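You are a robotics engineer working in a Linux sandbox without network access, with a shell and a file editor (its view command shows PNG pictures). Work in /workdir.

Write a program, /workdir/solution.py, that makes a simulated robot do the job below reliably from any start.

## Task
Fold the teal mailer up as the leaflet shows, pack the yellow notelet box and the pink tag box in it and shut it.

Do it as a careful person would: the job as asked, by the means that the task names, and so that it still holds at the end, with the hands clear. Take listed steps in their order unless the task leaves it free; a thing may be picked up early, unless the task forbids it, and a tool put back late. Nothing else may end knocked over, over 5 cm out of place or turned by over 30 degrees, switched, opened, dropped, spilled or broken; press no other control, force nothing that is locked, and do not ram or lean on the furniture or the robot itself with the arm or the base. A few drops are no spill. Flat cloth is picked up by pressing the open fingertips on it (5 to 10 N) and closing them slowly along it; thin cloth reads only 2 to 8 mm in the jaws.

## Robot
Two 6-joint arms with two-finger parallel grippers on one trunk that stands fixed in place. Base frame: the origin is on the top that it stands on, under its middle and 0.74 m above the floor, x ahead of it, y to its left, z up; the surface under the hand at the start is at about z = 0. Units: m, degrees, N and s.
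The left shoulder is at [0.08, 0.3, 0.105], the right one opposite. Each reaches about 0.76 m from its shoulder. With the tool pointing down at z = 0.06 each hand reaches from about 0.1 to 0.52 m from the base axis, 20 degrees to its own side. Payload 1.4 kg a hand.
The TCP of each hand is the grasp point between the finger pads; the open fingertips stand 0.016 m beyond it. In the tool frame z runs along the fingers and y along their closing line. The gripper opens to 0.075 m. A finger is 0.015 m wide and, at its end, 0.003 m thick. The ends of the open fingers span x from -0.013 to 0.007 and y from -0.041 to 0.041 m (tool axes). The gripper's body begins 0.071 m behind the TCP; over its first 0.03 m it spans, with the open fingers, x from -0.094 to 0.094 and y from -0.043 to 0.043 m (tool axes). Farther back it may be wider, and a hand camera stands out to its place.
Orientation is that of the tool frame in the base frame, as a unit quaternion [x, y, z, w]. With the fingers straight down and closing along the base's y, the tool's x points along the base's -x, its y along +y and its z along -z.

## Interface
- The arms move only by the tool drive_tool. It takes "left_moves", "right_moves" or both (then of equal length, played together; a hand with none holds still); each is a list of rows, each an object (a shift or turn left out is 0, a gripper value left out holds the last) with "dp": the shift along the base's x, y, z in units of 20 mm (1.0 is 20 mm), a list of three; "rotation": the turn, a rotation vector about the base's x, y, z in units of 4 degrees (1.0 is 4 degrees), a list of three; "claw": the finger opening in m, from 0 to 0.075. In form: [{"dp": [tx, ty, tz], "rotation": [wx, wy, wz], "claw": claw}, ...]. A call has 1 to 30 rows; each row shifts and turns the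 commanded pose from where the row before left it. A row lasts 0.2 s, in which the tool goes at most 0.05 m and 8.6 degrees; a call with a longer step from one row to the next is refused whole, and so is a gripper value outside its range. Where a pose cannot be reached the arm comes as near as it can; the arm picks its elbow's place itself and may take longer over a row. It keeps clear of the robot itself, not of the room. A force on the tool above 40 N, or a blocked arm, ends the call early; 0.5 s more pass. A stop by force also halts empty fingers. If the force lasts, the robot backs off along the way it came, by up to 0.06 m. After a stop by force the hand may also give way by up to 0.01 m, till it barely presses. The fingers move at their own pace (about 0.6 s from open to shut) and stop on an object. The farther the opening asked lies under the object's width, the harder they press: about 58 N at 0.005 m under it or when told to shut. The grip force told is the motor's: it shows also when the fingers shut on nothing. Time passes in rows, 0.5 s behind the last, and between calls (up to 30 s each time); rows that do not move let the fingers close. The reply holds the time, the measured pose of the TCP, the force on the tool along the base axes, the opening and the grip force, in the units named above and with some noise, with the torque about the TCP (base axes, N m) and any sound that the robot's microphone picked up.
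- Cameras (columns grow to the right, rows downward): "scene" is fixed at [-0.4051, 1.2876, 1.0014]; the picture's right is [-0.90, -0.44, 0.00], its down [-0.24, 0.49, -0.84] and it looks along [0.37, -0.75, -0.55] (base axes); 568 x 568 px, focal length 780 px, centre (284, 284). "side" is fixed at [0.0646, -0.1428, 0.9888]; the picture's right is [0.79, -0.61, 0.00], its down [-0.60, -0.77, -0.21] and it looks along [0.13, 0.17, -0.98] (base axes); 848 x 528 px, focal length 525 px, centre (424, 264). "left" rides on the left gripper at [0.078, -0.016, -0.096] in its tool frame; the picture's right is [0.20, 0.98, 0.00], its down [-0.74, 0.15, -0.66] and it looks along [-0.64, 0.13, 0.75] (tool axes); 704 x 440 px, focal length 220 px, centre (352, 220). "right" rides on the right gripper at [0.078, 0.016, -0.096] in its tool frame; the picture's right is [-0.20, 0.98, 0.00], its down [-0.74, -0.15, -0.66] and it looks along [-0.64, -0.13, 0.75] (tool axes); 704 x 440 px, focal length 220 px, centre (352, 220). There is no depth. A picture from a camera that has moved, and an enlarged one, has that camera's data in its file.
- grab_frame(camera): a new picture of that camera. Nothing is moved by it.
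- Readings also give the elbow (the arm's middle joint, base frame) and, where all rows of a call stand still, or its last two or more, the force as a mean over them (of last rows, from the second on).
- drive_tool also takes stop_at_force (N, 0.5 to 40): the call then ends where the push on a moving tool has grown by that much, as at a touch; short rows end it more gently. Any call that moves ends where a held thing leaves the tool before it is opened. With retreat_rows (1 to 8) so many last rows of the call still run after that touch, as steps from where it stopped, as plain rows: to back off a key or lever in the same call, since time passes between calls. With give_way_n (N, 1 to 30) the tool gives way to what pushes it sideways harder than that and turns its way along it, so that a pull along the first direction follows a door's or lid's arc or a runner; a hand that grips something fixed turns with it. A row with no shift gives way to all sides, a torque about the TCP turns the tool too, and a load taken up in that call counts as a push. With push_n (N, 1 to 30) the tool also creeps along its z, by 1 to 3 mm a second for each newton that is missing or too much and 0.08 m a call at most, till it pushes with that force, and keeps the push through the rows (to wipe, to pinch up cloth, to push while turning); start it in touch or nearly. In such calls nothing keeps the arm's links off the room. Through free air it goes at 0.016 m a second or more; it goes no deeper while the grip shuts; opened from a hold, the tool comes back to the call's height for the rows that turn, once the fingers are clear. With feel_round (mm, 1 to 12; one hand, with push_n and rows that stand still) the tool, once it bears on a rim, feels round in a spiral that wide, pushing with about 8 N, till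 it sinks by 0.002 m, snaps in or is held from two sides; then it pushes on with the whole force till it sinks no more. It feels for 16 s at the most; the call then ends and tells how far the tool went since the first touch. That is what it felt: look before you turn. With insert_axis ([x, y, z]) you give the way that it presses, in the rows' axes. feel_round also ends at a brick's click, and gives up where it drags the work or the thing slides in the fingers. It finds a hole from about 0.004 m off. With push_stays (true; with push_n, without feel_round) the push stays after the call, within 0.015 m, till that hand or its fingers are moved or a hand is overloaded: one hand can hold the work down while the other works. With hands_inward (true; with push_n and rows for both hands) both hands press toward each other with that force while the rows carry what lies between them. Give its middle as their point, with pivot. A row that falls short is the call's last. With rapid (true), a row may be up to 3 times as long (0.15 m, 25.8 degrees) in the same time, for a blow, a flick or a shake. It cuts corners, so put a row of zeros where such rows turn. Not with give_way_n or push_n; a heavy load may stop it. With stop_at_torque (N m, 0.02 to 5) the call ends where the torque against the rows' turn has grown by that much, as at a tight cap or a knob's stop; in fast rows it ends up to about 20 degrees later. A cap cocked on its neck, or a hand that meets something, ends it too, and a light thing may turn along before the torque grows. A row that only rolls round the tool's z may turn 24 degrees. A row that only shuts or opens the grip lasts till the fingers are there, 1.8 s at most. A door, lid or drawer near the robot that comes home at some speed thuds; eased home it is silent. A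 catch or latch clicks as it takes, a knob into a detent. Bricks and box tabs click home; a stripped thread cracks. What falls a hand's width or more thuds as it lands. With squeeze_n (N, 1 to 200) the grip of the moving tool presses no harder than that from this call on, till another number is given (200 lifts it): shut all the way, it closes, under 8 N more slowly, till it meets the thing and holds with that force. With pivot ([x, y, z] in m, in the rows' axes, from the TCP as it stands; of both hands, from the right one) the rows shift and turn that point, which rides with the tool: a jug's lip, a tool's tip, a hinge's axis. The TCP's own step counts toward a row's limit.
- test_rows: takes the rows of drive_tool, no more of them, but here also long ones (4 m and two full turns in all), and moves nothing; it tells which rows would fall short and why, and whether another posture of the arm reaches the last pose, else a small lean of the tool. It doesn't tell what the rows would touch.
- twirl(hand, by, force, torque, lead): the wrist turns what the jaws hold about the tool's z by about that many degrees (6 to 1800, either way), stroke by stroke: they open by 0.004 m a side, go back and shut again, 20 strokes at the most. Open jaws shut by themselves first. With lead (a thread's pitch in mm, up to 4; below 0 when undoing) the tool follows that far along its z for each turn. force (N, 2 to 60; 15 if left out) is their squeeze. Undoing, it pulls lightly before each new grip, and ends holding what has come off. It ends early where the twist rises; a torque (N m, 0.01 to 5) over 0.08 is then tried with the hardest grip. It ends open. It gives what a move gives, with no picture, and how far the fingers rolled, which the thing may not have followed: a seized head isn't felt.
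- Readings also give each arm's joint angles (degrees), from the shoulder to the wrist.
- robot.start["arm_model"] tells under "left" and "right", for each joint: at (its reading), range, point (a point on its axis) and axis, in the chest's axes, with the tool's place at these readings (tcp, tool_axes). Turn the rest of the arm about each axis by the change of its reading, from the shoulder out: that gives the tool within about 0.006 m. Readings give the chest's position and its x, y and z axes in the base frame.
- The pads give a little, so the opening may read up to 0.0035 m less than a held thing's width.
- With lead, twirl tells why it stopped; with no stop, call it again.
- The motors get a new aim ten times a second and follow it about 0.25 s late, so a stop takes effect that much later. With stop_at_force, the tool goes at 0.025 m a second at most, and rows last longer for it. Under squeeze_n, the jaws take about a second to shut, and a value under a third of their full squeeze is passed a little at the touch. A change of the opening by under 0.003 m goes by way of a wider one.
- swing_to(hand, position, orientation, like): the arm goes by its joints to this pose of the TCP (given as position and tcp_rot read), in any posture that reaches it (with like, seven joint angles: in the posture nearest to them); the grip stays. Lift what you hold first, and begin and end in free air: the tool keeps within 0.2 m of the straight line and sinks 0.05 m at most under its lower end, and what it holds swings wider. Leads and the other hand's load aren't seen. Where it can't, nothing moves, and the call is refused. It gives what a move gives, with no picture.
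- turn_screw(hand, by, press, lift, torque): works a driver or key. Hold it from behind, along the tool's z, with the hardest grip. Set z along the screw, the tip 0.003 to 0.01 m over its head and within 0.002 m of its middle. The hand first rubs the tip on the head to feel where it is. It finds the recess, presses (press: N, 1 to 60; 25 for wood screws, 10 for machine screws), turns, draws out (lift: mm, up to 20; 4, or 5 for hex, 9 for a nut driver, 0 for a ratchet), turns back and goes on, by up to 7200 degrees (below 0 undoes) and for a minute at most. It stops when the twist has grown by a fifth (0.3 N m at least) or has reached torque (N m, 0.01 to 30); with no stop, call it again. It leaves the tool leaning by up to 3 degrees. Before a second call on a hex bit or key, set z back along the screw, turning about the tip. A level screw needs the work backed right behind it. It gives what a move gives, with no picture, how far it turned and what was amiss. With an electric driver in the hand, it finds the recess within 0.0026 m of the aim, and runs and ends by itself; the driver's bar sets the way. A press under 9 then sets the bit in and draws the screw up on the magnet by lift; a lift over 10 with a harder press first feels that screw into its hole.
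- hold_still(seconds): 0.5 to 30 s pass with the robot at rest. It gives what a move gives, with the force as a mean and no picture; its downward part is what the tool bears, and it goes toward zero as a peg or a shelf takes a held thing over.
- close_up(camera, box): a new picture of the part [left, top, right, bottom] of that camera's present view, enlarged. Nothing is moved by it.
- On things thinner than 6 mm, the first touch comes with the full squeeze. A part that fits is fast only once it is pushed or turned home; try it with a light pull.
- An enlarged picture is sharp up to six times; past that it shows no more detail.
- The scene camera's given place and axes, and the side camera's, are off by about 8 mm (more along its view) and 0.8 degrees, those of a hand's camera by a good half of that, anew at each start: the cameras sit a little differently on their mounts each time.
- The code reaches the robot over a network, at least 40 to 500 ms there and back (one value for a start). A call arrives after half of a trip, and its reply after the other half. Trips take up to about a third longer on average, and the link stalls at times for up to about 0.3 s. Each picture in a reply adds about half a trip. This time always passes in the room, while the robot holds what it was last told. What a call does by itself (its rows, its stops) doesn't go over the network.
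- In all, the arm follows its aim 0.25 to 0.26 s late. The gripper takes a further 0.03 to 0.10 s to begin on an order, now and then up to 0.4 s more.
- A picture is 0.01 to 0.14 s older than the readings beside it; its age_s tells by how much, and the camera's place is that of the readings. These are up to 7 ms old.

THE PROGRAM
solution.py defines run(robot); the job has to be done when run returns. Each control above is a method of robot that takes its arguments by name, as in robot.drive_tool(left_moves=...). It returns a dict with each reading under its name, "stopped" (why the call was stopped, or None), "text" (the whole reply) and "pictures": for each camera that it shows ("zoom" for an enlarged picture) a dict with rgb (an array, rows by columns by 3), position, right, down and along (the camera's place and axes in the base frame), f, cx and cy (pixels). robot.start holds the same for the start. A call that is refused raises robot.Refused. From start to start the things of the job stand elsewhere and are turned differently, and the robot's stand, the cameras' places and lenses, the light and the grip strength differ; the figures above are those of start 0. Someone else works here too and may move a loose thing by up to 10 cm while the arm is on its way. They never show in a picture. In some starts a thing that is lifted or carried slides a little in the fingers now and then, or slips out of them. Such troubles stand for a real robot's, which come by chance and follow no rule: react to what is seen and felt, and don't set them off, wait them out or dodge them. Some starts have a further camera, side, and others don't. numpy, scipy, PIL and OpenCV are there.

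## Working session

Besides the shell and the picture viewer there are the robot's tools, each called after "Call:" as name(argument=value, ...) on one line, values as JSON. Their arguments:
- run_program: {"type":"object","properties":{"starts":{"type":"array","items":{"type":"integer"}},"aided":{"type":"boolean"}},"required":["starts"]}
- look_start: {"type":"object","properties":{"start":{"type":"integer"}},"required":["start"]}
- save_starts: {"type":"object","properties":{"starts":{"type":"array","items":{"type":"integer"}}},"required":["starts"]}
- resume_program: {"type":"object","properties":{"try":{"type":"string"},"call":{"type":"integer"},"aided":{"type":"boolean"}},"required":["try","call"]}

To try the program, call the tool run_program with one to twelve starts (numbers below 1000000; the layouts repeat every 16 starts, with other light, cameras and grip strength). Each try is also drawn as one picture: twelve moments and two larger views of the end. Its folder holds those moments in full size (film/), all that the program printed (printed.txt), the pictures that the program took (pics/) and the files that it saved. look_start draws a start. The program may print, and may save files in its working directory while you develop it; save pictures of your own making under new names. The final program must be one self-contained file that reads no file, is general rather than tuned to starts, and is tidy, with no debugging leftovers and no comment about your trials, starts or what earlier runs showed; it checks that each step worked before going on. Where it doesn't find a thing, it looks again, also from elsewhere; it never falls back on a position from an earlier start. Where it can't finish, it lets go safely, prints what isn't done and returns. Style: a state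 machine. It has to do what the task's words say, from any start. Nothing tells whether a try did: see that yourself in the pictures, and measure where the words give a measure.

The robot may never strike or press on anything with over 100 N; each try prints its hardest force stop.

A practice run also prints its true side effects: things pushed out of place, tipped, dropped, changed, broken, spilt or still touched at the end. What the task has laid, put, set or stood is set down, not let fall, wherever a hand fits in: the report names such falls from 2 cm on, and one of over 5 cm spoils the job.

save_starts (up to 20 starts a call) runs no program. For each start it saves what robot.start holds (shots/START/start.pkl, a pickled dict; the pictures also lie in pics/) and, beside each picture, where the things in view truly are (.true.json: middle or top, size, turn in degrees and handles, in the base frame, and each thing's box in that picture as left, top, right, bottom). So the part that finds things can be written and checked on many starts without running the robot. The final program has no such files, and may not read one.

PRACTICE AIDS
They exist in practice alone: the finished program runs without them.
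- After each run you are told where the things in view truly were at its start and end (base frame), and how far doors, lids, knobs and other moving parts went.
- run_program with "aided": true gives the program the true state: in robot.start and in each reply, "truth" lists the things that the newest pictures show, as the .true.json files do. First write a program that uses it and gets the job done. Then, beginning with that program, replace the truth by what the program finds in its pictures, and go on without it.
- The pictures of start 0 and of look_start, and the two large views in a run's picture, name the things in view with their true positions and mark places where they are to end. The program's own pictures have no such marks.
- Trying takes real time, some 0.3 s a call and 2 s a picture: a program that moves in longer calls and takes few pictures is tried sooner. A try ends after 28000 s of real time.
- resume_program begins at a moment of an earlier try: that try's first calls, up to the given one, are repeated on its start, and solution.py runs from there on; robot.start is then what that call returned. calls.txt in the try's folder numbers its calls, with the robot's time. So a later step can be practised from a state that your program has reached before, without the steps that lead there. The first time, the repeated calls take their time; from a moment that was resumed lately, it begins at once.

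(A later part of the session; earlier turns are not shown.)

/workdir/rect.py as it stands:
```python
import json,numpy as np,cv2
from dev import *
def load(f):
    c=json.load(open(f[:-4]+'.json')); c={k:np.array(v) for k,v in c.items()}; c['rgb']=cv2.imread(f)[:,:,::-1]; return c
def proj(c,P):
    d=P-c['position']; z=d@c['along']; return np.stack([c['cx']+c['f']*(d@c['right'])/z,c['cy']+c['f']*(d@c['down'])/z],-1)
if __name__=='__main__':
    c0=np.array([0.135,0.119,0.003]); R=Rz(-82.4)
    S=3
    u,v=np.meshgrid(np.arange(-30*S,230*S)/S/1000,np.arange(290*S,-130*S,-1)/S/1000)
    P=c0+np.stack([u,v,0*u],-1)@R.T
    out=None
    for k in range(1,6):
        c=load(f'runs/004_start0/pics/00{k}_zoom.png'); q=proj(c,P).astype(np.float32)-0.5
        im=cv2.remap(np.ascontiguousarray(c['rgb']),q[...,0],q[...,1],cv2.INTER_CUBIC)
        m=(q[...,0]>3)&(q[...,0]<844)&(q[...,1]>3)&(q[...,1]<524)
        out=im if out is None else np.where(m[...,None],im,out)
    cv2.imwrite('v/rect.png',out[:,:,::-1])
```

```bash
cd /workdir && cat src/g_walls.py src/h_sides.py
```

```text
# ---------------------------------------------------------------- flaps and walls

HOLD = 14.0                                  # N with which a hand holds the card down
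BITE = 6.0                                   # N with which a finger bears on an edge to lift it
WIDE = 0.075
ROOMY = 0.02                                 # a gap beyond which more is no better
TIGHT = 0.003                                # the least gap that is dared
WORK_PLACE = flat_pose(0.25, 0, -np.pi / 2)
HAND_AT = dict(zip(SIDES, HANDS))


class Flap:
    """A panel's fold at one place along it, as the panel that bears it stands. Its measures are in mm."""

    def __init__(self, name, along, length, folds=None):
        panel = PANELS[name]
        T = panel_poses(folds or {})[panel.parent]
        self.name, self.length = name, length
        self.out, self.up = T[:3, :3] @ np.cross(EZ, panel.axis), T[:3, 2]
        self.side = int(np.sign(self.out[0]))
        self.fold = carry(T, panel.pivot * (1, 1, 0) + along * MM * np.abs(panel.axis)) / MM

    def radial(self, angle):
        return self.out * cos(angle) + self.up * sin(angle)

    def point(self, angle, radius):
        return self.fold + radius * self.radial(angle)

    def pad(self, angle, radius, roll):
        """The open jaws, the outer pad at the flap's edge."""
        return at(self.point(angle, radius), tool(self.side, 7, 0, roll), self.out, 0.06)

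    def sweep(self, steps, orient, count=4):
        """Poses and forces of the shut fingers, from rows of angle, share of the length, force and a setting."""
        steps = between(steps, count)
        return ([at(self.point(a, share * self.length), orient(setting)) for a, share, _, setting in steps],
                [force * self.radial(a + 90) for a, _, force, _ in steps])

    def plough(self, roll, lean=0, under=0, count=4):
        """Goes under the flap's lifted edge and folds it right over."""
        return self.sweep([(14 - under, 1.3, 0, 25), (2 - under, 1.25, 0, 25), (5 - under, 0.92, 1, 25),
                           (20, 0.8, 2, 25), (45, 0.82, 2, 22), (70, 0.85, 2, 18), (95, 0.75, 2, 14),
                           (120, 0.72, 2, 12), (145, 0.72, 3, 10), (168, 0.72, 3, 10)],
                          lambda tilt: tool(self.side, tilt, lean, roll), count)


class Walls(Hands):
    """Raises the front and back walls and folds their ears in."""

    def lift_edge(self, hand, flap, roll, top):
        """Bears on a flat flap's edge with a pad and takes it up by friction. Tells whether it held."""
        def pad(angle, radius, z):
            return shifted(flap.pad(angle, radius, roll), z * MM * EZ)

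        def reached():
            return self.tip(hand, flap.out) - flap.fold

        self.press(hand, pad(0, flap.length + 9, -2), 2, 0.06)
        self.trace(hand, [pad(0, flap.length + d, -1) for d in (6, 4, 2, 0, 0, 0)], still=1,
                   push=np.outer([0.3, 0.5, 0.7, 0.9, 1, 1], -BITE * flap.out) - EZ)
        radius, table = reached() @ flap.out, reached()[2]
        self.note(f"seat {radius:.1f} {table:.1f}", hand)
        angles = np.r_[0, 1, 2:12:2, 12:top:3, top]
        self.trace(hand, [pad(a, radius, table) for a in angles], still=1,
                   push=[min(2, 0.6 + a / 3) * flap.radial(a + 90) - BITE * flap.radial(a - 5) for a in angles])
        held = np.hypot(reached() @ flap.out, reached()[2]) > radius - 14
        self.note(f"lifted {held}", hand)
        self.trace(hand, [pad(a, radius + 4, table) for a in np.linspace(top, 25, 6)] + [pad(25, radius + 25, 0)] * 2)
        return held

    def fold_over(self, hand, flap, sweep, seconds):
        """Pushes a flap over, holds it there and lets it spring back."""
        poses, forces = sweep
        self.trace(hand, poses, push=forces)
        self.wait(seconds)
        self.note("over", hand)
        self.trace(hand, poses[:len(poses) // 2:-2])

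    def handle_plan(self):
        """The back ear that is easiest to fold as the blank lies, with the hands' roles and turns."""
        def work(option):
            hand, side, roll = option
            flap = Flap(ear_name(side, 1), 80, 52)
            poses, forces = flap.plough(roll, count=1)
            parts = [self.stances(hand, [flap.pad(0, 61, roll)], 0.06),
                     self.stances(hand, [flap.pad(a, 52, roll) for a in (0, 70)], 0.06, -BITE * flap.out),
                     self.stances(hand, poses, 0, -2 * flap.out),
                     self.stances(hand, [self.ear_grip(side, 155, 0)], 0.05)]
            return None if None in parts else sum(parts, [])

        plans = []
        for option in [(hand, side, roll) for hand in HANDS for side in SIDES for roll in (90, -90)]:
            taken, side = work(option), option[1]
            if taken:
                holds = [at((-side * u, 82, 2), tool(-side, tilt, 0, roll)) for u in (70, 45) for tilt in (0, 15, 30)
                         for roll in (90, -90, 0)]
                hold, room = best_of(holds, lambda T: min(ROOMY, self.room.gap(
                    self.stances(partner(option[0]), [T], 0, -HOLD * EZ), self.things(), taken)))
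                plans.append((min(room, self.room.gap(taken, self.things())), option, hold))
        return max(plans, key=lambda plan: plan[0], default=(UNREACHABLE, None, None))

    def fold_handle(self):
        room, (hand, side, roll), hold = self.handle_plan()
        self.note(f"plan {hand} {side} {roll} room {room * 1000:.0f}")
        flap = Flap(ear_name(side, 1), 80, 52)
        self.rest(hand)
        self.press(partner(hand), hold, HOLD, 0.0)
        if self.lift_edge(hand, flap, roll, 70):
            sweep = flap.plough(roll)
            self.slide(hand, sweep[0][0], claw=0.0, still=2)
            self.fold_over(hand, flap, sweep, 1)
        self.leave(hand, (side * 8, 0, 35))
        self.leave(partner(hand))
        return hand, side

    def ear_grip(self, side, way, wall, ear=90):
        """The pinch on a back ear, at these angles of the wall and the ear."""
        name = ear_name(side, 1)
        G = grip_on(side * (100 if way > 145 else 115), 86, 90 - side * (way - 90), -side)
        return panel_poses({name: ear, "back wall": wall})[name] @ G

    def pinch(self, hand, T, opening=0.05):
        """Comes along the fingers to a pose and shuts them on the card."""
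        self.travel(hand, shifted(T, -0.06 * T[:3, 2]), opening)
        self.slide(hand, T, still=1)
        self.trace(hand, [T] * 5, np.linspace(0.8 * opening, 0, 5), still=2)
        self.note(f"grip {self.body.arms[hand].width}", hand)

    def let_go(self, hand, opening=0.04):
        self.leave(hand, -60 * self.here(hand)[:3, 2], claw=opening)

    def drag(self, hand, G, goal):
        """Takes the mailer to a place by the grip G."""
        places = self.body.line(self.place, [goal], 0.01, 3)
        self.trace(hand, [inverse(self.place) @ place @ G for place in places], still=1)
        self.place = goal

    def raise_walls(self, hand, side):
        """By the back ear, raises the back wall and tips the floor up against the held front wall."""
        def grip(wall, floor=0):
            return about("front wall", -floor) @ self.ear_grip(side, 155, wall - floor)

        self.pinch(hand, grip(0))
        self.trace(hand, [grip(a) for a in range(0, 41, 4)], push=-3 * EZ)
        self.note("raised", hand)
        self.drag(hand, grip(40), WORK_PLACE)
        self.note("dragged", hand)
        other = partner(hand)
        self.trace(hand, [grip(a) for a in (37, 34, 31, 30)], push=-4 * EZ)
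        self.folds["back wall"] = 30
        flap = Flap(ear_name(-side, 1), 84, 52, self.folds)
        sweep = flap.plough(90, 15, 11)
        self.travel(other, sweep[0][0], 0.0)
        self.fold_over(other, flap, sweep, 1)
        self.folds[flap.name] = 95
        self.withdraw(other, (-side * 15, -20, 35))
        self.note("second ear", hand)
        self.trace(hand, [grip(a) for a in (33, 36, 40)], push=-3 * EZ)
        self.press(other, at((-side * 100, -92, 2), tool(-side, 15, 20, -35)), HOLD, 0.0)
        self.trace(hand, [grip(max(40, a + 15), a) for a in np.arange(0, 76, 2.5)], push=-2 * EZ)
        self.note("tipped", hand)
        self.wait(12)
        self.trace(hand, [grip(a + 15 + (72 - a) * 0.8, a) for a in np.arange(72, 38, -3)])
        self.folds.update({"floor": 39, "front wall": 39, "back wall": 41})
        self.leave(other, (0, -12, 35))
        self.trace(hand, [grip(80, a) for a in np.arange(36, -1, -3)], push=-4 * EZ)
        self.note("down", hand)
        self.wait(10)
        self.trace(hand, [grip(a) for a in range(80, 43, -4)], push=-2 * EZ)
        self.folds.update({"floor": 0, "back wall": 44})
        self.let_go(hand)

    def hold_floor(self, side, u=38, v=0):
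        """The hand of that side stands on the floor with both fingers."""
        self.press(HAND_AT[side], at((side * u, v, 2), tool(side, 25)), 18, 0.04, 0.05)

    def crease_front(self, side):
        """Folds the front wall so far over that it stays upright."""
        hand, flap = HAND_AT[side], Flap("front wall", side * 58, 58)
        sweep = flap.sweep([(22, 1.35, 0, 0), (12, 1.2, 0, 0), (18, 0.9, 1, 0), (50, 0.85, 2, 0.2), (75, 0.8, 3, 0.45),
                            (100, 0.78, 3, 0.7), (122, 0.78, 4, 0.9), (141, 0.78, 4, 1)],
                           lambda s: tool(side, 14 + 17 * s, 22 - 7 * s, 5 - 30 * s))
        self.travel(hand, sweep[0][0], 0.0)
        self.fold_over(hand, flap, sweep, 20)
        self.folds["front wall"] = 88
        self.withdraw(hand, (0, -12, 35))

    def fold_front_ear(self, side):
        """Pushes low down, where the wall does not give way."""
        hand, flap = HAND_AT[side], Flap(ear_name(side, -1), -69, 52, self.folds)
        sweep = flap.sweep([(-50, 0.9, 0, -10), (-20, 0.75, 0, 0), (10, 0.75, 1, 10), (40, 0.75, 1, 40), (70, 0.75, 1, 70),
                            (100, 0.75, 1, 100), (130, 0.75, 1, 130), (150, 0.75, 1, 150)],
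                           lambda a: tool(side, np.interp(a, (0, 60), (15, 28)), np.interp(a, (10, 130), (43, 0)), 85))
        self.travel(hand, sweep[0][0], 0.0)
        self.fold_over(hand, flap, sweep, 3)
        self.folds[flap.name] = 90
        self.withdraw(hand, (side * 15, 0, 5), (side * 15, 0, 50))

    def nudge_front(self, side):
        """Stands the front wall up again after the ears have pulled it outward."""
        hand, flap = HAND_AT[side], Flap("front wall", side * 50, 58)
        sweep = flap.sweep([(45, 1.0, 0, 0), (55, 0.8, 0, 0), (75, 0.75, 1, 0), (92, 0.75, 1.5, 0)],
                           lambda _: tool(side, 28, 20, -10))
        self.travel(hand, sweep[0][0], 0.0)
        self.fold_over(hand, flap, sweep, 3)
        self.folds["front wall"] = 88
        self.withdraw(hand, (0, -12, 0), (0, -5, 35))

    def lift_strip(self, side):
        flap = Flap(strip_names(side)[2], 0, LINER_EDGE - LINER_FOLD + 3)
        flap.fold -= 3 * flap.out
        self.lift_edge(HAND_AT[side], flap, 90, 75)
        self.withdraw(HAND_AT[side], (0, 0, 40))


# ---------------------------------------------------------------- side walls

class Sides(Walls):
    """Rolls the side strips over the ears."""

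    def hold_back_wall(self, side):
        """By its ear on this side, stands the back wall up and bears on the floor."""
        hand, wall = HAND_AT[side], self.folds["back wall"]
        self.pinch(hand, self.ear_grip(side, 135, wall))
        angles = np.r_[np.arange(wall, 86, 3), 86, 86, 86]
        self.trace(hand, [self.ear_grip(side, 135, a, np.interp(a, (wall, 86), (90, 78))) for a in angles],
                   push=np.outer(np.interp(angles, (wall, 86), (3, 6)), -EZ))
        self.folds["back wall"] = 88

    def roll_path(self, side, count=4):
        """Poses, openings and forces with which one finger rolls the strip over and the other comes to back it."""
        outer, top, inner = strip_names(side)
        poses, claws, forces = [], [], []
        # the outer wall's angle, the curl, the way out along the inner wall, the tilt and the opening
        for angle, curl, reach, tilt, claw in between(
                [(0, 20, 235, 28, 0), (0, 2, 225, 28, 0), (0, 4, 195, 28, 0), (15, 20, 190, 28, 0), (40, 30, 192, 28, 0),
                 (65, 40, 194, 28, 10), (88, 55, 192, 28, 50), (92, 90, 190, 28, 60), (92, 115, 189, 26, 52),
                 (92, 140, 189, 18, 38), (91, 160, 190, 8, 26), (90, 172, 191, 0, 18)], count):
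            T = panel_poses({outer: angle, top: curl / 2, inner: curl / 2})[inner]
            point = carry(T, np.array([side * reach, 0, 0]) * MM) / MM
            lean = np.interp(angle, (15, 65), (5, 38))
            poses.append(at(point, tool(side, tilt, lean, 90), -side * EX, claw * MM))
            claws.append(claw * MM)
            forces.append(np.interp(curl, (5, 20, 90, 130, 172), (0, 1, 1, 3, 1)) * T[:3, 2])
        return poses, claws, forces

    def roll_strip(self, side):
        hand = HAND_AT[side]
        poses, claws, forces = self.roll_path(side)
        self.travel(hand, poses[0], 0.0)
        for k in range(0, len(poses), 4 if DEV else 100):
            self.trace(hand, poses[k:k + 4], claws[k:k + 4], forces[k:k + 4])
            self.note(f"roll {k}", hand)
        T = at((side * 85, 0, 20), tool(side, 0, 38, 90))
        self.trace(hand, [T] * 5, np.linspace(0.016, 0, 5), still=3)
        self.note(f"shut {self.body.arms[hand].width}", hand)
```

```bash
cd /workdir && cat lab.py job.py dry.py off.py
```

```text
import sys,pickle,glob,json,os
DEV=True
for f in sorted(glob.glob('/workdir/src/*.py')): exec(compile(open(f).read(),f,'exec'))
np.set_printoptions(suppress=True,linewidth=200,precision=1)
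import vis
DOWN=np.diag([-1.,1,-1])
def aim(z,x):
    z=unit(z); x=unit(np.array(x,float)-z*np.dot(x,z)); return np.stack([x,np.cross(z,x),z],1)
def truth(reply): return {t['name'].replace('teal mailer','').strip() or 'mailer':t for t in reply['truth']}
def mailer_truth(reply):
    m=truth(reply)['mailer']; return flat_pose(*m['centre'][:2],np.radians(m['yaw']))
def angles(reply): return {k:v['now'] for k,v in truth(reply).items() if 'now' in v and abs(v['now'])>0.5}
def zoom(b,cam,P,half):
    c=b.fixed[cam]; X=carry(inverse(camera_pose(c)),P); u,v=project(c,X); h=c['f']*half/X[2]; H,W=c['rgb'].shape[:2]
    return b.robot.close_up(camera=cam,box=[max(0,int(u-h*1.2)),max(0,int(v-h)),min(W,int(u+h*1.2)),min(H,int(v+h))])['pictures']['zoom']
def views(b,h,B):
    arm=b.arms[h]; out=[]
    c=carry(B,(0,0.03,0)); d=unit((c-arm.foot)*[1,1,0]); s=np.cross(EZ,d)
    for fw,sd,z,tilt,lean,roll in [(-.02,0,.13,10,0,0),(0,.04,.07,20,-15,70),(0,-.04,.07,20,15,-70),(.03,0,.05,8,0,20),(0,0,.06,50,0,85),(-.04,0,.06,15,25,0),(0,0,.06,50,0,-85),(0.02,0,.09,15,-25,-20)]:
        R=turn(s,-tilt)@turn(d,lean)@turn(EZ,roll)@aim(-EZ,-d)
        out.append(pose(c+fw*d+sd*s+z*EZ,R))
    return out
def calibrate(b,h,B):
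    from scipy.optimize import least_squares
    arm=b.arms[h]; D=[]
    for k,V in enumerate(views(b,h,B)):
        if k==0: b.swing(h,V)
        else:
            why=b.follow({h:b.line(b.where(h),[V],0.03)},{h:0.0},1)
            if why: print(why); b.swing(h,b.where(h))
        c=b.picture(h); q,_=arm.solve(camera_pose(c)@inverse(arm.mount),arm.q)
        M,n,m,sd=vis.fit(c,inverse(arm.true_pose(q)@arm.true_mount())@B)
        if n<40: print('poor',k,n); continue
        D.append((q,arm.heading.copy(),B@inverse(M)@inverse(arm.mount)))
        def res(x):
            arm.error=ERROR_MEAN+x*ERROR_SPREAD
            return np.r_[np.concatenate([gap(arm.true_pose(q,s)@arm.true_mount()@inverse(arm.mount),T)/([0.0007]*3+[0.004]*3) for q,s,T in D]),x]
        o=least_squares(res,(arm.error-ERROR_MEAN)/ERROR_SPREAD); r=res(o.x)
    print(h,'cal rms mm',r[:-27].reshape(-1,6)[:,:3].std()*0.7,'off',np.degrees(arm.error[OFFSET]),arm.error[BASE]*1000,arm.error[MOUNT][:3]*1000)
    return D
def keep(b,name,**extra):
    pickle.dump(dict(arms={h:a.__dict__ for h,a in b.arms.items()},fixed=b.fixed,**extra),open(name,'wb'))
def restore(robot,name):
    S=name if isinstance(name,dict) else pickle.load(open(name,'rb')); b=Body.__new__(Body); b.robot=robot; b.arms={}
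    for h in HANDS: b.arms[h]=Arm.__new__(Arm); b.arms[h].__dict__.update(S['arms'][h])
    b.fixed=S['fixed']; b.reply=robot.start; return b,S
def fresh(robot):
    b=Body(robot); b.fixed={k:v for k,v in robot.start['pictures'].items() if k not in HANDS}; return b
TIPP=TIP_POINT
def sd(a): return np.sin(np.radians(a))
def cd(a): return np.cos(np.radians(a))
from lab import *
Base=[c for c in (globals().get(n) for n in ('Lid','Packing','Sides','Walls')) if c][0]
class Dev(Base):
    def __init__(s,robot,state=None):
        if state is None: super().__init__(robot); s.fixed={k:v for k,v in robot.start['pictures'].items() if k not in HANDS}; s.T={}
        else:
            S=pickle.load(open(state if state.startswith('/') else f'/workdir/runs/{state}','rb')); b,S=restore(robot,S)
            s.robot=robot; s.body=b; s.room=Room(b); s.fixed=b.fixed; s.place=S.get('B',np.eye(4)); s.folds=S.get('folds',{n:0. for n in PANELS}); s.room.plates=S.get('plates',{}); s.T=S.get('T',{})
        s.cam='side' if 'side' in s.fixed else 'scene'; s.grab(robot.start)
    def grab(s,reply):
        T=truth(reply); s.T.update(T); s.seen=set(T)
        if 'mailer' in T:
            m=T['mailer']; y0=np.radians(m['yaw']); s.tilt=m['tilt']; y=y0
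            P=[(PANELS[k].pivot[:2],T[k]['pivot'][:2]) for k in ('front wall','back wall','left outer wall','right outer wall') if k in T]+[((0,0),m['centre'][:2])]
            if len(P)>2 and m['tilt']<2:
                a,c=np.array(P).transpose(1,0,2); a0=a-a.mean(0); c0=c-c.mean(0)
                y=np.arctan2((a0[:,0]*c0[:,1]-a0[:,1]*c0[:,0]).sum(),(a0*c0).sum()); y=y0+np.clip((y-y0+np.pi)%(2*np.pi)-np.pi,-.009,.009)
            s.Bt=flat_pose(*m['centre'][:2],y)
    def true_folds(s): return {k:v['now'] for k,v in s.T.items() if 'now' in v and k in s.seen}
    def snap(s,half=0.16,p=(0,0,0.04),cam=None):
        cam=cam or s.cam; c=s.fixed[cam]; X=carry(inverse(camera_pose(c)),carry(s.place,p)); u,v=project(c,X); h=c['f']*half/X[2]; H,W=c['rgb'].shape[:2]
        r=s.robot.close_up(camera=cam,box=[max(0,int(u-h*1.2)),max(0,int(v-h)),min(W,int(u+h*1.2)),min(H,int(v+h))]); s.grab(r)
    def look(s,t='look',**k):
        s.snap(**k); s.note(t,fresh=False); s.sync()
    def sync(s):
        s.place=s.Bt; s.folds.update(s.true_folds())
        for n in ('yellow notelet box','pink tag box'):
            if n in s.T: t=s.T[n]; s.room.plates[n]=(flat_pose(*t['centre'][:2],np.radians(t['yaw'])),np.array([[1,1],[-1,1],[-1,-1],[1,-1]])*t['size'][:2]/2,0.017)
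        if 'mailer leaflet' in s.T:
            t=s.T['mailer leaflet']; w,d,h=t['size']
            s.room.plates['leaflet']=(flat_pose(*t['centre'][:2],np.radians(t['yaw']))@pose((0,0,h/2),turn(EX,np.degrees(np.arctan2(h,d)))),np.array([[1,1],[-1,1],[-1,-1],[1,-1]])*[w/2,np.hypot(d,h)/2],0.004)
    def note(s,t,h=None,fresh=True):
        if fresh: s.grab(s.body.reply)
        d=inverse(s.place)@s.Bt
        f={''.join(w[0] for w in k.split())+('t' if k.endswith('top') else 'g' if k.endswith('wing') else ''):round(v) for k,v in s.true_folds().items() if abs(v)>2.5}
        f={k:v for k,v in f.items() if getattr(s,'last',{}).get(k)!=v or not fresh}; s.last={**getattr(s,'last',{}),**f}
        print(f"{s.body.reply['clock']:.0f}s",t,'|',' '.join(f'{k}{v}' for k,v in f.items()),f'B {d[0,3]*1000:.0f},{d[1,3]*1000:.0f},{np.degrees(yaw_of(d)):.0f}'+(f' tilt{s.tilt}' if s.tilt else ''),*((np.round(s.tip(h)).astype(int),np.round(s.place[:3,:3].T@s.body.arms[h].force).astype(int)) if h else ()))
    def keep(s,name='state.pkl'):
        s.body.fixed=s.fixed; s.wait(0.5); keep(s.body,name,B=s.place,folds=s.folds,plates=s.room.plates,T=s.T); print('kept',name,s.body.reply['clock'])
    def steps(s,hand,poses,forces=None,claws=None,n=4,half=0.09,p=None,pics=True):
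        for k in range(0,len(poses),n):
            s.trace(hand,poses[k:k+n],None if claws is None else claws[k:k+n],None if forces is None else forces[k:k+n]); s.grab(s.body.reply)
            want=(poses[min(k+n,len(poses))-1]@np.r_[TIP_POINT,1])[:3]*1000
            if pics: s.snap(half,p if p is not None else want/1000)
            s.note(f'{k} {np.round(want).astype(int)}',hand,fresh=True if not pics else False) if False else (s.note(f'{k} {np.round(want).astype(int)}',hand))
"dry run: kinematics only, prints tight gaps"
from off import *
import inspect
class F: start={'truth':[],'clock':0}
class Dry(Dev):
    LIM=0.010
    def run(s,paths,claws=None,pushes=None,still=0,leeway=0):
        who='/'.join(f.function for f in inspect.stack()[1:5] if f.function not in ('trace','<module>','slide'))
        for h,path in paths.items():
            arm=s.body.arms[h]; q=arm.q; worst={}
            for k,T in enumerate(path):
                q,miss=arm.reach(s.place@T,q)
                if miss>1e-3: print('   UNREACH',who,h,k); raise Trouble('reach')
                if claws and h in claws: c=np.atleast_1d(claws[h]); arm.claw=arm.width=float(c[min(k,len(c)-1)])
                f=np.zeros(3)
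                if pushes and h in pushes: p=np.atleast_2d(pushes[h]); f=s.place[:3,:3]@p[min(k,len(p)-1)]
                S=Stance(arm,q,arm.width,f); o=s.room.now(partner(h))
                d=dict(slack=S.slack*2e-3,table=(S.true[FINGERS:,2]-S.true[FINGERS:,3]).min(),post=min(post_gap(b) for b in (S.true,S.told)),
                  base=min(base_gap(b[:HAND],arm.foot*m) for b in (S.true,S.told) for m in (1,np.array([1,-1,1]))),upper=ball_gap(S.told[:HAND],S.told[UPPER_ARM])-.003,arm=S.gap_to(o)-.003)
                for n,p in s.room.plates.items(): d[n]=plate_gap(S.true,*p)
                for n,p in zip(PANELS,s.card()): 
                    d['P:'+n]=plate_gap(S.true[FINGERS:],*p)+.004
                    if s.fingers or 'travel' in who: d['f:'+n]=plate_gap(S.true[:FINGERS],*p)+.006
                for n,v in d.items():
                    if v<s.LIM and v<worst.get(n,(9,))[0]: worst[n]=(v,k)
            arm.q=q; arm.aim=q+arm.torques(q,f)/STIFFNESS
            if worst: print('  ',who,h,len(path),' '.join(f'{n}={v*1000:.0f}@{k}' for n,(v,k) in worst.items()))
    fingers=False
    def wait(s,t): pass
    def note(s,*a,**k): pass
    def look(s,*a,**k): pass
    def snap(s,*a,**k): pass
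    def keep(s,*a,**k): pass
    def rest(s,h):
        arm=s.body.arms[h]
        if np.abs(gap(s.body.where(h),rest_pose(arm))).max()>0.03: s.travel(h,inverse(s.place)@rest_pose(arm))
def dry(state):
    j=Dry(F,state); return j
"offline planning checks with a fake robot"
from job import *
class Fake:
    def __init__(s,n): s.start=pickle.load(open(f'shots/{n}/start.pkl','rb')); s.start['truth']=[t for c in ('scene','side','left','right') if os.path.exists(f'shots/{n}/pics/000_{c}.true.json') for t in json.load(open(f'shots/{n}/pics/000_{c}.true.json'))['things']]
def make(n):
    j=Dev(Fake(n)); j.sync(); return j
if __name__=='__main__':
    import time
    for n in range(16):
        j=make(n); t=time.time(); print(n,end=' ')
        try: j.front_lift_plan()
        except Trouble as e: print(e)
        j.folds['front wall']=70; p=j.back_fold_plan(j.place); print('    back',round(p[0]*1000),p[1],round(time.time()-t,1))
def terms(j,S,plates=(),others=()):
    if S is None: return 'unreach'
    d=dict(slack=min(s.slack for s in S)*1e-3,table=min((s.true[FINGERS:,2]-s.true[FINGERS:,3]).min() for s in S),post=min(post_gap(b) for s in S for b in (s.true,s.told)),
      base=min(base_gap(b[:HAND],s.arm.foot*m) for s in S for b in (s.true,s.told) for m in (1,np.array([1,-1,1]))),upper=min(ball_gap(s.told[:HAND],s.told[UPPER_ARM])-.003 for s in S))
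    if len(plates): d['card']=min(plate_gap(np.vstack([s.true for s in S]),*p) for p in plates)
    if others: d['arm']=min(s.gap_to(o) for s in S for o in others)
    return ' '.join(f'{k}{v*1000:.0f}' for k,v in d.items() if v<0.02) or 'ok'
def climb(f,x0,lo,hi,n=250,w=0.0,seed=0):
    "maximise f (m) with a small pull toward x0"
    rng=np.random.default_rng(seed); x0,lo,hi=(np.array(a,float) for a in (x0,lo,hi)); sc=lambda x:f(x)-w*np.abs((x-x0)/(hi-lo+1e-9)).mean()
    x=x0.copy(); b=sc(x)
    for k in range(n):
        y=np.clip(x+rng.normal(size=len(x))*(hi-lo)*0.25*(1-k/n+.1)*(rng.random(len(x))<0.45),lo,hi).round(); s=sc(y)
        if s>b: x,b=y,s
    return x,round(f(x)*1000)
Wn=lambda *n:[k for k in PANELS if any(w in k for w in n)]
```

```bash
cd /workdir && cat vis.py m.py kc.sh; ls runs | tail -5; ls start0/pics shots/0 shots/0/pics
```

```text
import json,numpy as np,cv2
from scipy.ndimage import map_coordinates
from dev import *
from rect import load,proj
HALF=np.array([(0,275.5),(50,275.5),(58.5,273.7),(66,268.8),(70.8,261),(72.5,252),(72.5,224),(77.5,224),(77.5,217.6),(125.7,200.3),(125.7,162.8),(113,142.8),(101.3,128.7),(91.3,121.7),(84.6,118.7),(77.5,117),(77.5,114.5),(85.3,114.5),(85.3,112.3),(112.3,110.3),(137,96.6),(137,63.9),(133,59.8),(85.3,59.5),(85.3,56.5),(93.6,57.8),(146.8,57.8),(146.8,53.5),(208.8,50.8),(208.8,-50.8),(146.8,-53.5),(146.8,-57.8),(93.6,-57.8),(85.3,-56.5),(85.3,-59.5),(133,-59.8),(137,-63.9),(137,-96.6),(112.3,-110.3),(85.3,-112.3),(85.3,-114.4),(10.7,-114.4),(7.6,-106.8),(0,-103.7)])/1000
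OUT=np.vstack([HALF,HALF[-2:0:-1]*[-1,1]])
def samples(step=0.004):
    P=[];N=[]
    for a,b in zip(OUT,np.roll(OUT,-1,0)):
        L=np.linalg.norm(b-a); t=(b-a)/L; n=np.array([-t[1],t[0]])
        if L<0.006: continue
        for s in np.arange(0.002,L-0.0015,step):
            p=a+t*s
            if 0.055<abs(p[1])<0.061 and abs(p[0])<0.139: continue
            if abs(p[0])>0.205 and 0.016<abs(p[1])<0.043: continue
            P.append(p);N.append(n)
    return np.c_[P,np.full(len(P),0.003)],np.c_[N,np.zeros(len(N))]
def teal(rgb):
    f=cv2.GaussianBlur(rgb.astype(np.float32),(0,0),0.7)
    return (f[...,1]-f[...,0])/(f[...,1]+f[...,0]+12), f.max(2)
def campose(c): return pose(c['position'],np.stack([c['right'],c['down'],c['along']],1))
def pj(c,X): return np.stack([c['cx']+c['f']*X[:,0]/X[:,2],c['cy']+c['f']*X[:,1]/X[:,2]],-1)
def fit(c,M,draw=None,ranges=(30,30,20,12,8,5,4,3)):
    """M: mailer in camera frame"""
    t,val=teal(c['rgb']);H,W=t.shape
    P,N=samples();M=M.copy()
    for rg in ranges:
        X=P@M[:3,:3].T+M[:3,3]; ok=X[:,2]>0.03
        X[~ok,2]=1
        q=pj(c,X); q2=pj(c,(P+np.cross(N,[0,0,1])*1e-3)@M[:3,:3].T+M[:3,3]); tg=q2-q; tg/=np.linalg.norm(tg,axis=1)[:,None]+1e-9
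        n=np.c_[-tg[:,1],tg[:,0]]; n*=np.sign(np.sum(n*(pj(c,(P+N*1e-3)@M[:3,:3].T+M[:3,3])-q),1))[:,None]
        s=np.arange(-rg-3,rg+3.1,0.5); S=q[:,None]+n[:,None]*s[None,:,None]
        v=map_coordinates(t,[S[...,1]-.5,S[...,0]-.5],order=1,cval=np.nan); b=map_coordinates(val,[S[...,1]-.5,S[...,0]-.5],order=1,cval=0)
        g=v[:,4:-8]-v[:,8:-4]; good=(v[:,:-12]>0.22)&(v[:,12:]<0.12)&(b[:,12:]>55); ss=s[6:-6]
        g=np.where(good,g,0); g=np.nan_to_num(g); k=np.argmax(g*np.exp(-0.5*(ss/rg)**2),1); ii=np.arange(len(k))
        ok&=g[ii,k]>0.1
        w=np.clip(g-0.5*g[ii,k][:,None],0,None)*(np.abs(ss[None]-ss[k][:,None])<=2); d=(w*ss).sum(1)/(w.sum(1)+1e-9)
        E=q+n*d[:,None]
        for it in range(5):
            X=P[ok]@M[:3,:3].T+M[:3,3]; r=np.sum((pj(c,X)-E[ok])*n[ok],1)
            a=np.c_[n[ok]*c['f']/X[:,2:],-np.sum(n[ok]*X[:,:2],1)*c['f']/X[:,2]**2]
            X0=np.array([0,0,0.15]); J=np.c_[a,np.cross(X-X0,a)]
            wt=1/(1+(r/max(0.6,rg/5))**2)
            A=J.T@(J*wt[:,None]); x=-np.linalg.solve(A+np.diag([1e4]*3+[1e2]*3),J.T@(r*wt))
            Rr=rv(x[3:]); M=pose(X0+Rr@(M[:3,3]-X0)+x[:3],Rr@M[:3,:3])
    if draw:
        im=np.ascontiguousarray(c['rgb'][:,:,::-1]).copy()
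        X=P@M[:3,:3].T+M[:3,3]
        for p,o,z in zip(pj(c,X),ok,X[:,2]):
            if z>0.03 and np.abs(p).max()<2000: cv2.circle(im,tuple(int(a) for a in p),1,(0,255,255) if o else (0,0,255),-1)
        cv2.imwrite(draw,im)
    return M,int((np.abs(r)<1).sum()),float(np.median(np.abs(r))),np.sqrt(np.diag(np.linalg.inv(A+np.eye(6))))
if __name__=='__main__':
    import pickle
    L=pickle.load(open('runs/004_start0/log.pkl','rb')); B=pose([0.135,0.119,0],Rz(-82.4))
    import glob; fs=[f for f in sorted(glob.glob('runs/004_start0/pics/*.png')) if '/000_' not in f and 'zoom' not in f]
    for tag,d in L:
        if tag=='move': mv=d
        if tag=='pic':
            h=list(d['cams'])[0]; c=load(fs.pop(0)); C=campose(c)
            M,n,m,sd=fit(c,np.linalg.inv(C)@B,f"v/f{d['n']}.png")
            T=T_of(mv[h+'_position'],mv[h+'_tcp_rot']); Tt=B@np.linalg.inv(M)@np.linalg.inv(C)@T
            print(d['n'],h,n,round(m,2),'tcp err',np.round((Tt-T)[:3,3]*1000,1),'rot',np.round(np.degrees(logR(Tt[:3,:3]@T[:3,:3].T)),1),'in tool',np.round(np.degrees(logR(T[:3,:3].T@Tt[:3,:3])),1),np.round(sd[:3]*1000,1),'cam',np.round((np.linalg.inv(T)@C)[:3,3]*1000,1))
#!/usr/bin/env python3
# montage: m.py run [pattern] [cols] [width] [first] [last]
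import sys,glob
from PIL import Image,ImageDraw
run=glob.glob(f'runs/{sys.argv[1]}*')[0]; pat=sys.argv[2] if len(sys.argv)>2 else 'zoom'
cols=int(sys.argv[3]) if len(sys.argv)>3 else 3; w=int(sys.argv[4]) if len(sys.argv)>4 else 450
fs=sorted(glob.glob(f'{run}/film/*.png')) if pat=='film' else [f for f in sorted(glob.glob(f'{run}/pics/*.png')+glob.glob(f'{run}/*.jpg')) if any(p in f.split('/')[-1] for p in pat.split(',')) and '/000_' not in f]
if len(sys.argv)>5: fs=fs[int(sys.argv[5]):int(sys.argv[6]) if len(sys.argv)>6 else None]
ims=[]
for f in fs:
    im=Image.open(f).convert('RGB')
    if 'zoom' in f and im.width>im.height*1.3: m=(im.width-int(im.height*1.25))//2; im=im.crop((m,0,im.width-m,im.height))
    im=im.resize((w,int(im.height*w/im.width)),Image.LANCZOS); ImageDraw.Draw(im).text((3,3),f.split('/')[-1],fill=(255,255,0)); ims.append(im)
h=max(i.height for i in ims); W=Image.new('RGB',(w*min(cols,len(ims)),h*((len(ims)-1)//cols+1)))
for k,im in enumerate(ims): W.paste(im,((k%cols)*w,(k//cols)*h))
W.save('v/a.png'); print(len(ims),W.size)
#!/bin/bash
# kept states of a run with their call numbers
d=$(ls -d runs/$1*); grep kept $d/printed.txt | while read a n t; do awk -v t=$t -v n=$n '$4=="hold_still" && ($2-t)^2<0.05 {print n,$1}' $d/calls.txt; done | tr '\n' ';'; echo
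042_start6
043_start6
044_start6
045_start6
046_start6
shots/0:
pics
start.pkl

shots/0/pics:
000_left.json
000_left.png
000_left.true.json
000_right.json
000_right.png
000_right.true.json
000_scene.json
000_scene.png
000_scene.true.json
000_side.json
000_side.png
000_side.true.json

start0/pics:
000_left.json
000_left.png
000_right.json
000_right.png
000_scene.json
000_scene.png
000_side.json
000_side.png
```

Call:
resume_program(try="046_start6", call=152, aided=true)

```text
start 6: the program ran to its end; ended at 464 s after 37 calls; force stops 0; side effects: order box left back ear is still touched; order box right inner is still touched; picture: runs/047_start6/film.png
truly, at the start (base frame, m): teal mailer middle [0.148, 0.029, 0.002], turned -102.0 degrees; yellow notelet box middle [0.258, 0.342, 0.009], turned -118.0 degrees; teal mailer inside top [0.152, 0.028, 0.003], turned -102.0 degrees; pink tag box middle [0.237, -0.314, 0.009], turned 84.0 degrees; teal mailer left lid wing middle [0.335, 0.09, 0.002], turned to 0.0 degrees (shut 90.0, open 0.0); teal mailer right lid wing middle [0.295, -0.102, 0.002], turned to 0.0 degrees (shut 90.0, open 0.0); teal mailer left back ear middle [0.253, 0.119, 0.002], turned to 0.0 degrees (shut 90.0, open 0.0); teal mailer left inner wall middle [0.185, 0.206, 0.002], turned to 0.0 degrees (shut 90.0, open 0.0); teal mailer left wall top middle [0.179, 0.175, 0.002], turned to 0.0 degrees (shut 90.0, open 0.0); teal mailer left outer wall middle [0.172, 0.144, 0.002], turned to -0.0 degrees (shut 90.0, open 0.0); teal mailer tuck flap middle [0.393, -0.022, 0.002], turned to -0.0 degrees (shut 90.0, open 0.0); teal mailer right back ear middle [0.208, -0.096, 0.002], turned to 0.0 degrees (shut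 90.0, open 0.0); mailer leaflet middle [0.556, 0.011, 0.133], turned -80.0 degrees; teal mailer lid middle [0.314, -0.006, 0.002], turned to -0.0 degrees (shut 90.0, open 0.0); teal mailer right inner wall middle [0.111, -0.149, 0.002], turned to 0.0 degrees (shut 90.0, open 0.0); teal mailer back wall middle [0.232, 0.011, 0.002], turned to -0.0 degrees (shut 90.0, open 0.0)
truly, at the end (base frame, m): teal mailer middle [0.245, 0.003, 0.002], turned -93.0 degrees; yellow notelet box middle [0.258, 0.342, 0.009], turned -118.0 degrees; teal mailer inside top [0.249, 0.003, 0.003], turned -93.0 degrees; pink tag box middle [0.237, -0.314, 0.009], turned 84.0 degrees; teal mailer left back ear middle [0.284, 0.09, 0.031], turned to 81.0 degrees (shut 90.0, open 0.0); teal mailer right inner wall middle [0.239, -0.108, 0.081], turned to 55.8 degrees (shut 90.0, open 0.0); teal mailer left outer wall middle [0.251, 0.121, 0.002], turned to 0.6 degrees (shut 90.0, open 0.0); teal mailer left front ear middle [0.209, 0.09, 0.035], turned to 90.4 degrees (shut 90.0, open 0.0); teal mailer right lid wing middle [0.307, -0.098, 0.115], turned to 1.0 degrees (shut 90.0, open 0.0); teal mailer left wall top middle [0.253, 0.153, 0.002], turned to 1.9 degrees (shut 90.0, open 0.0); teal mailer right wall top middle [0.239, -0.119, 0.053], turned to 5.1 degrees (shut 90.0, open 0.0); teal mailer left lid wing middle [0.317, 0.098, 0.115], turned to 0.1 degrees (shut 90.0, open 0.0); teal mailer left inner wall middle [0.254, 0.181, 0.017], turned to 29.1 degrees (shut 90.0, open 0.0); teal mailer right back ear middle [0.275, -0.08, 0.031], turned to 96.6 degrees (shut 90.0, open 0.0); teal mailer right outer wall middle [0.24, -0.101, 0.026], turned to 55.8 degrees (shut 90.0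, open 0.0); teal mailer right front ear middle [0.2, -0.076, 0.035], turned to 98.1 degrees (shut 90.0, open 0.0)
truly, parts that move: teal mailer left lid wing turns from 90 (shut) to 0 (open) degrees: 0 at the start, 0 to 0.1 on the way, 0.1 at the end; teal mailer right lid wing turns from 90 (shut) to 0 (open) degrees: 0 at the start, -1.4 to 1 on the way, 1 at the end; teal mailer left back ear turns from 90 (shut) to 0 (open) degrees: 0 at the start, 0 to 90.6 on the way, 81 at the end; teal mailer left inner wall turns from 90 (shut) to 0 (open) degrees: 0 at the start, 0 to 63.4 on the way, 29.1 at the end; teal mailer left wall top turns from 90 (shut) to 0 (open) degrees: 0 at the start, 0 to 11.5 on the way, 1.9 at the end; teal mailer left outer wall turns from 90 (shut) to 0 (open) degrees: -0 at the start, -0.1 to 0.6 on the way, 0.6 at the end; teal mailer tuck flap turns from 90 (shut) to 0 (open) degrees: -0 at the start, -0 to -0 on the way, -0 at the end; teal mailer right back ear turns from 90 (shut) to 0 (open) degrees: 0 at the start, 0 to 145.8 on the way, 96.6 at the end
390s look | liw29 lbe91 rbe96 riw22 lfe91 rfe90 B 0,0,0
408s over | bw40 fw67 rfe152 B 0,0,0 [ 49 -48  44] [ 2 -1 -1]
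411s nudged | liw29 lbe91 rbe96 lfe91 bw40 fw69 rfe98 B 0,0,0
424s look | liw29 lbe91 rbe96 riw22 lfe91 rfe98 B 0,0,0
431s grip 0.0021 | lbe90 lfe90 B 4,0,0 [-86  58  44] [-1 -3  1]
436s held | liw29 lbe76 rbe96 lfe90 bw86 fw69 rfe98 B 5,2,2
kept s5.pkl 437.0
441s roll 0 |  B 0,1,0 [225   0   2] [1 0 1]
442s roll 4 | riw23 rwtt3 B 0,1,0 [202  -2   0] [4 1 3]
444s roll 8 | riw35 rwtt9 row10 B 0,1,-0 [183  -1  38] [ 1  0 -2]
445s roll 12 | lbe77 riw41 rwtt11 row31 B -1,0,-1 [151   1  80] [2 1 1]
448s roll 16 | lbe79 riw42 row59 B -3,-3,-3 [109  -1 100] [1 0 1]
449s roll 20 | riw53 rwtt15 row82 B -4,-4,-4 [75  5 81] [0 0 2]
450s roll 24 | riw84 rwtt16 row85 B -4,-4,-4 [69  8 52] [0 0 2]
452s roll 28 | riw94 rwtt12 row91 rfe113 B -4,-4,-4 [64 12 45] [ 0 -1  6]
454s roll 32 | rbe134 riw95 rwtt11 row93 rfe117 B -5,-1,-2 [65 18 49] [ 3 -3 10]
456s roll 36 | rbe145 riw98 rwtt8 B -5,-1,-2 [68 20 53] [ 5 -4 13]
458s roll 40 | riw97 rwtt9 B -5,-1,-2 [70 28 59] [ 3 -1 13]
460s shut 0.0002 | rbe146 riw59 rwtt10 row94 rfe102 B -6,-1,-2 [77 36 62] [ 4 -2 18]
463s rolled | liw29 lbe81 rbe97 riw56 lfe90 rwtt5 row56 rfe98 B -8,-4,-5
```

```bash
cd /workdir && python3 m.py 047 zoom 3 480
```

```text
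6 (1440, 768)
```

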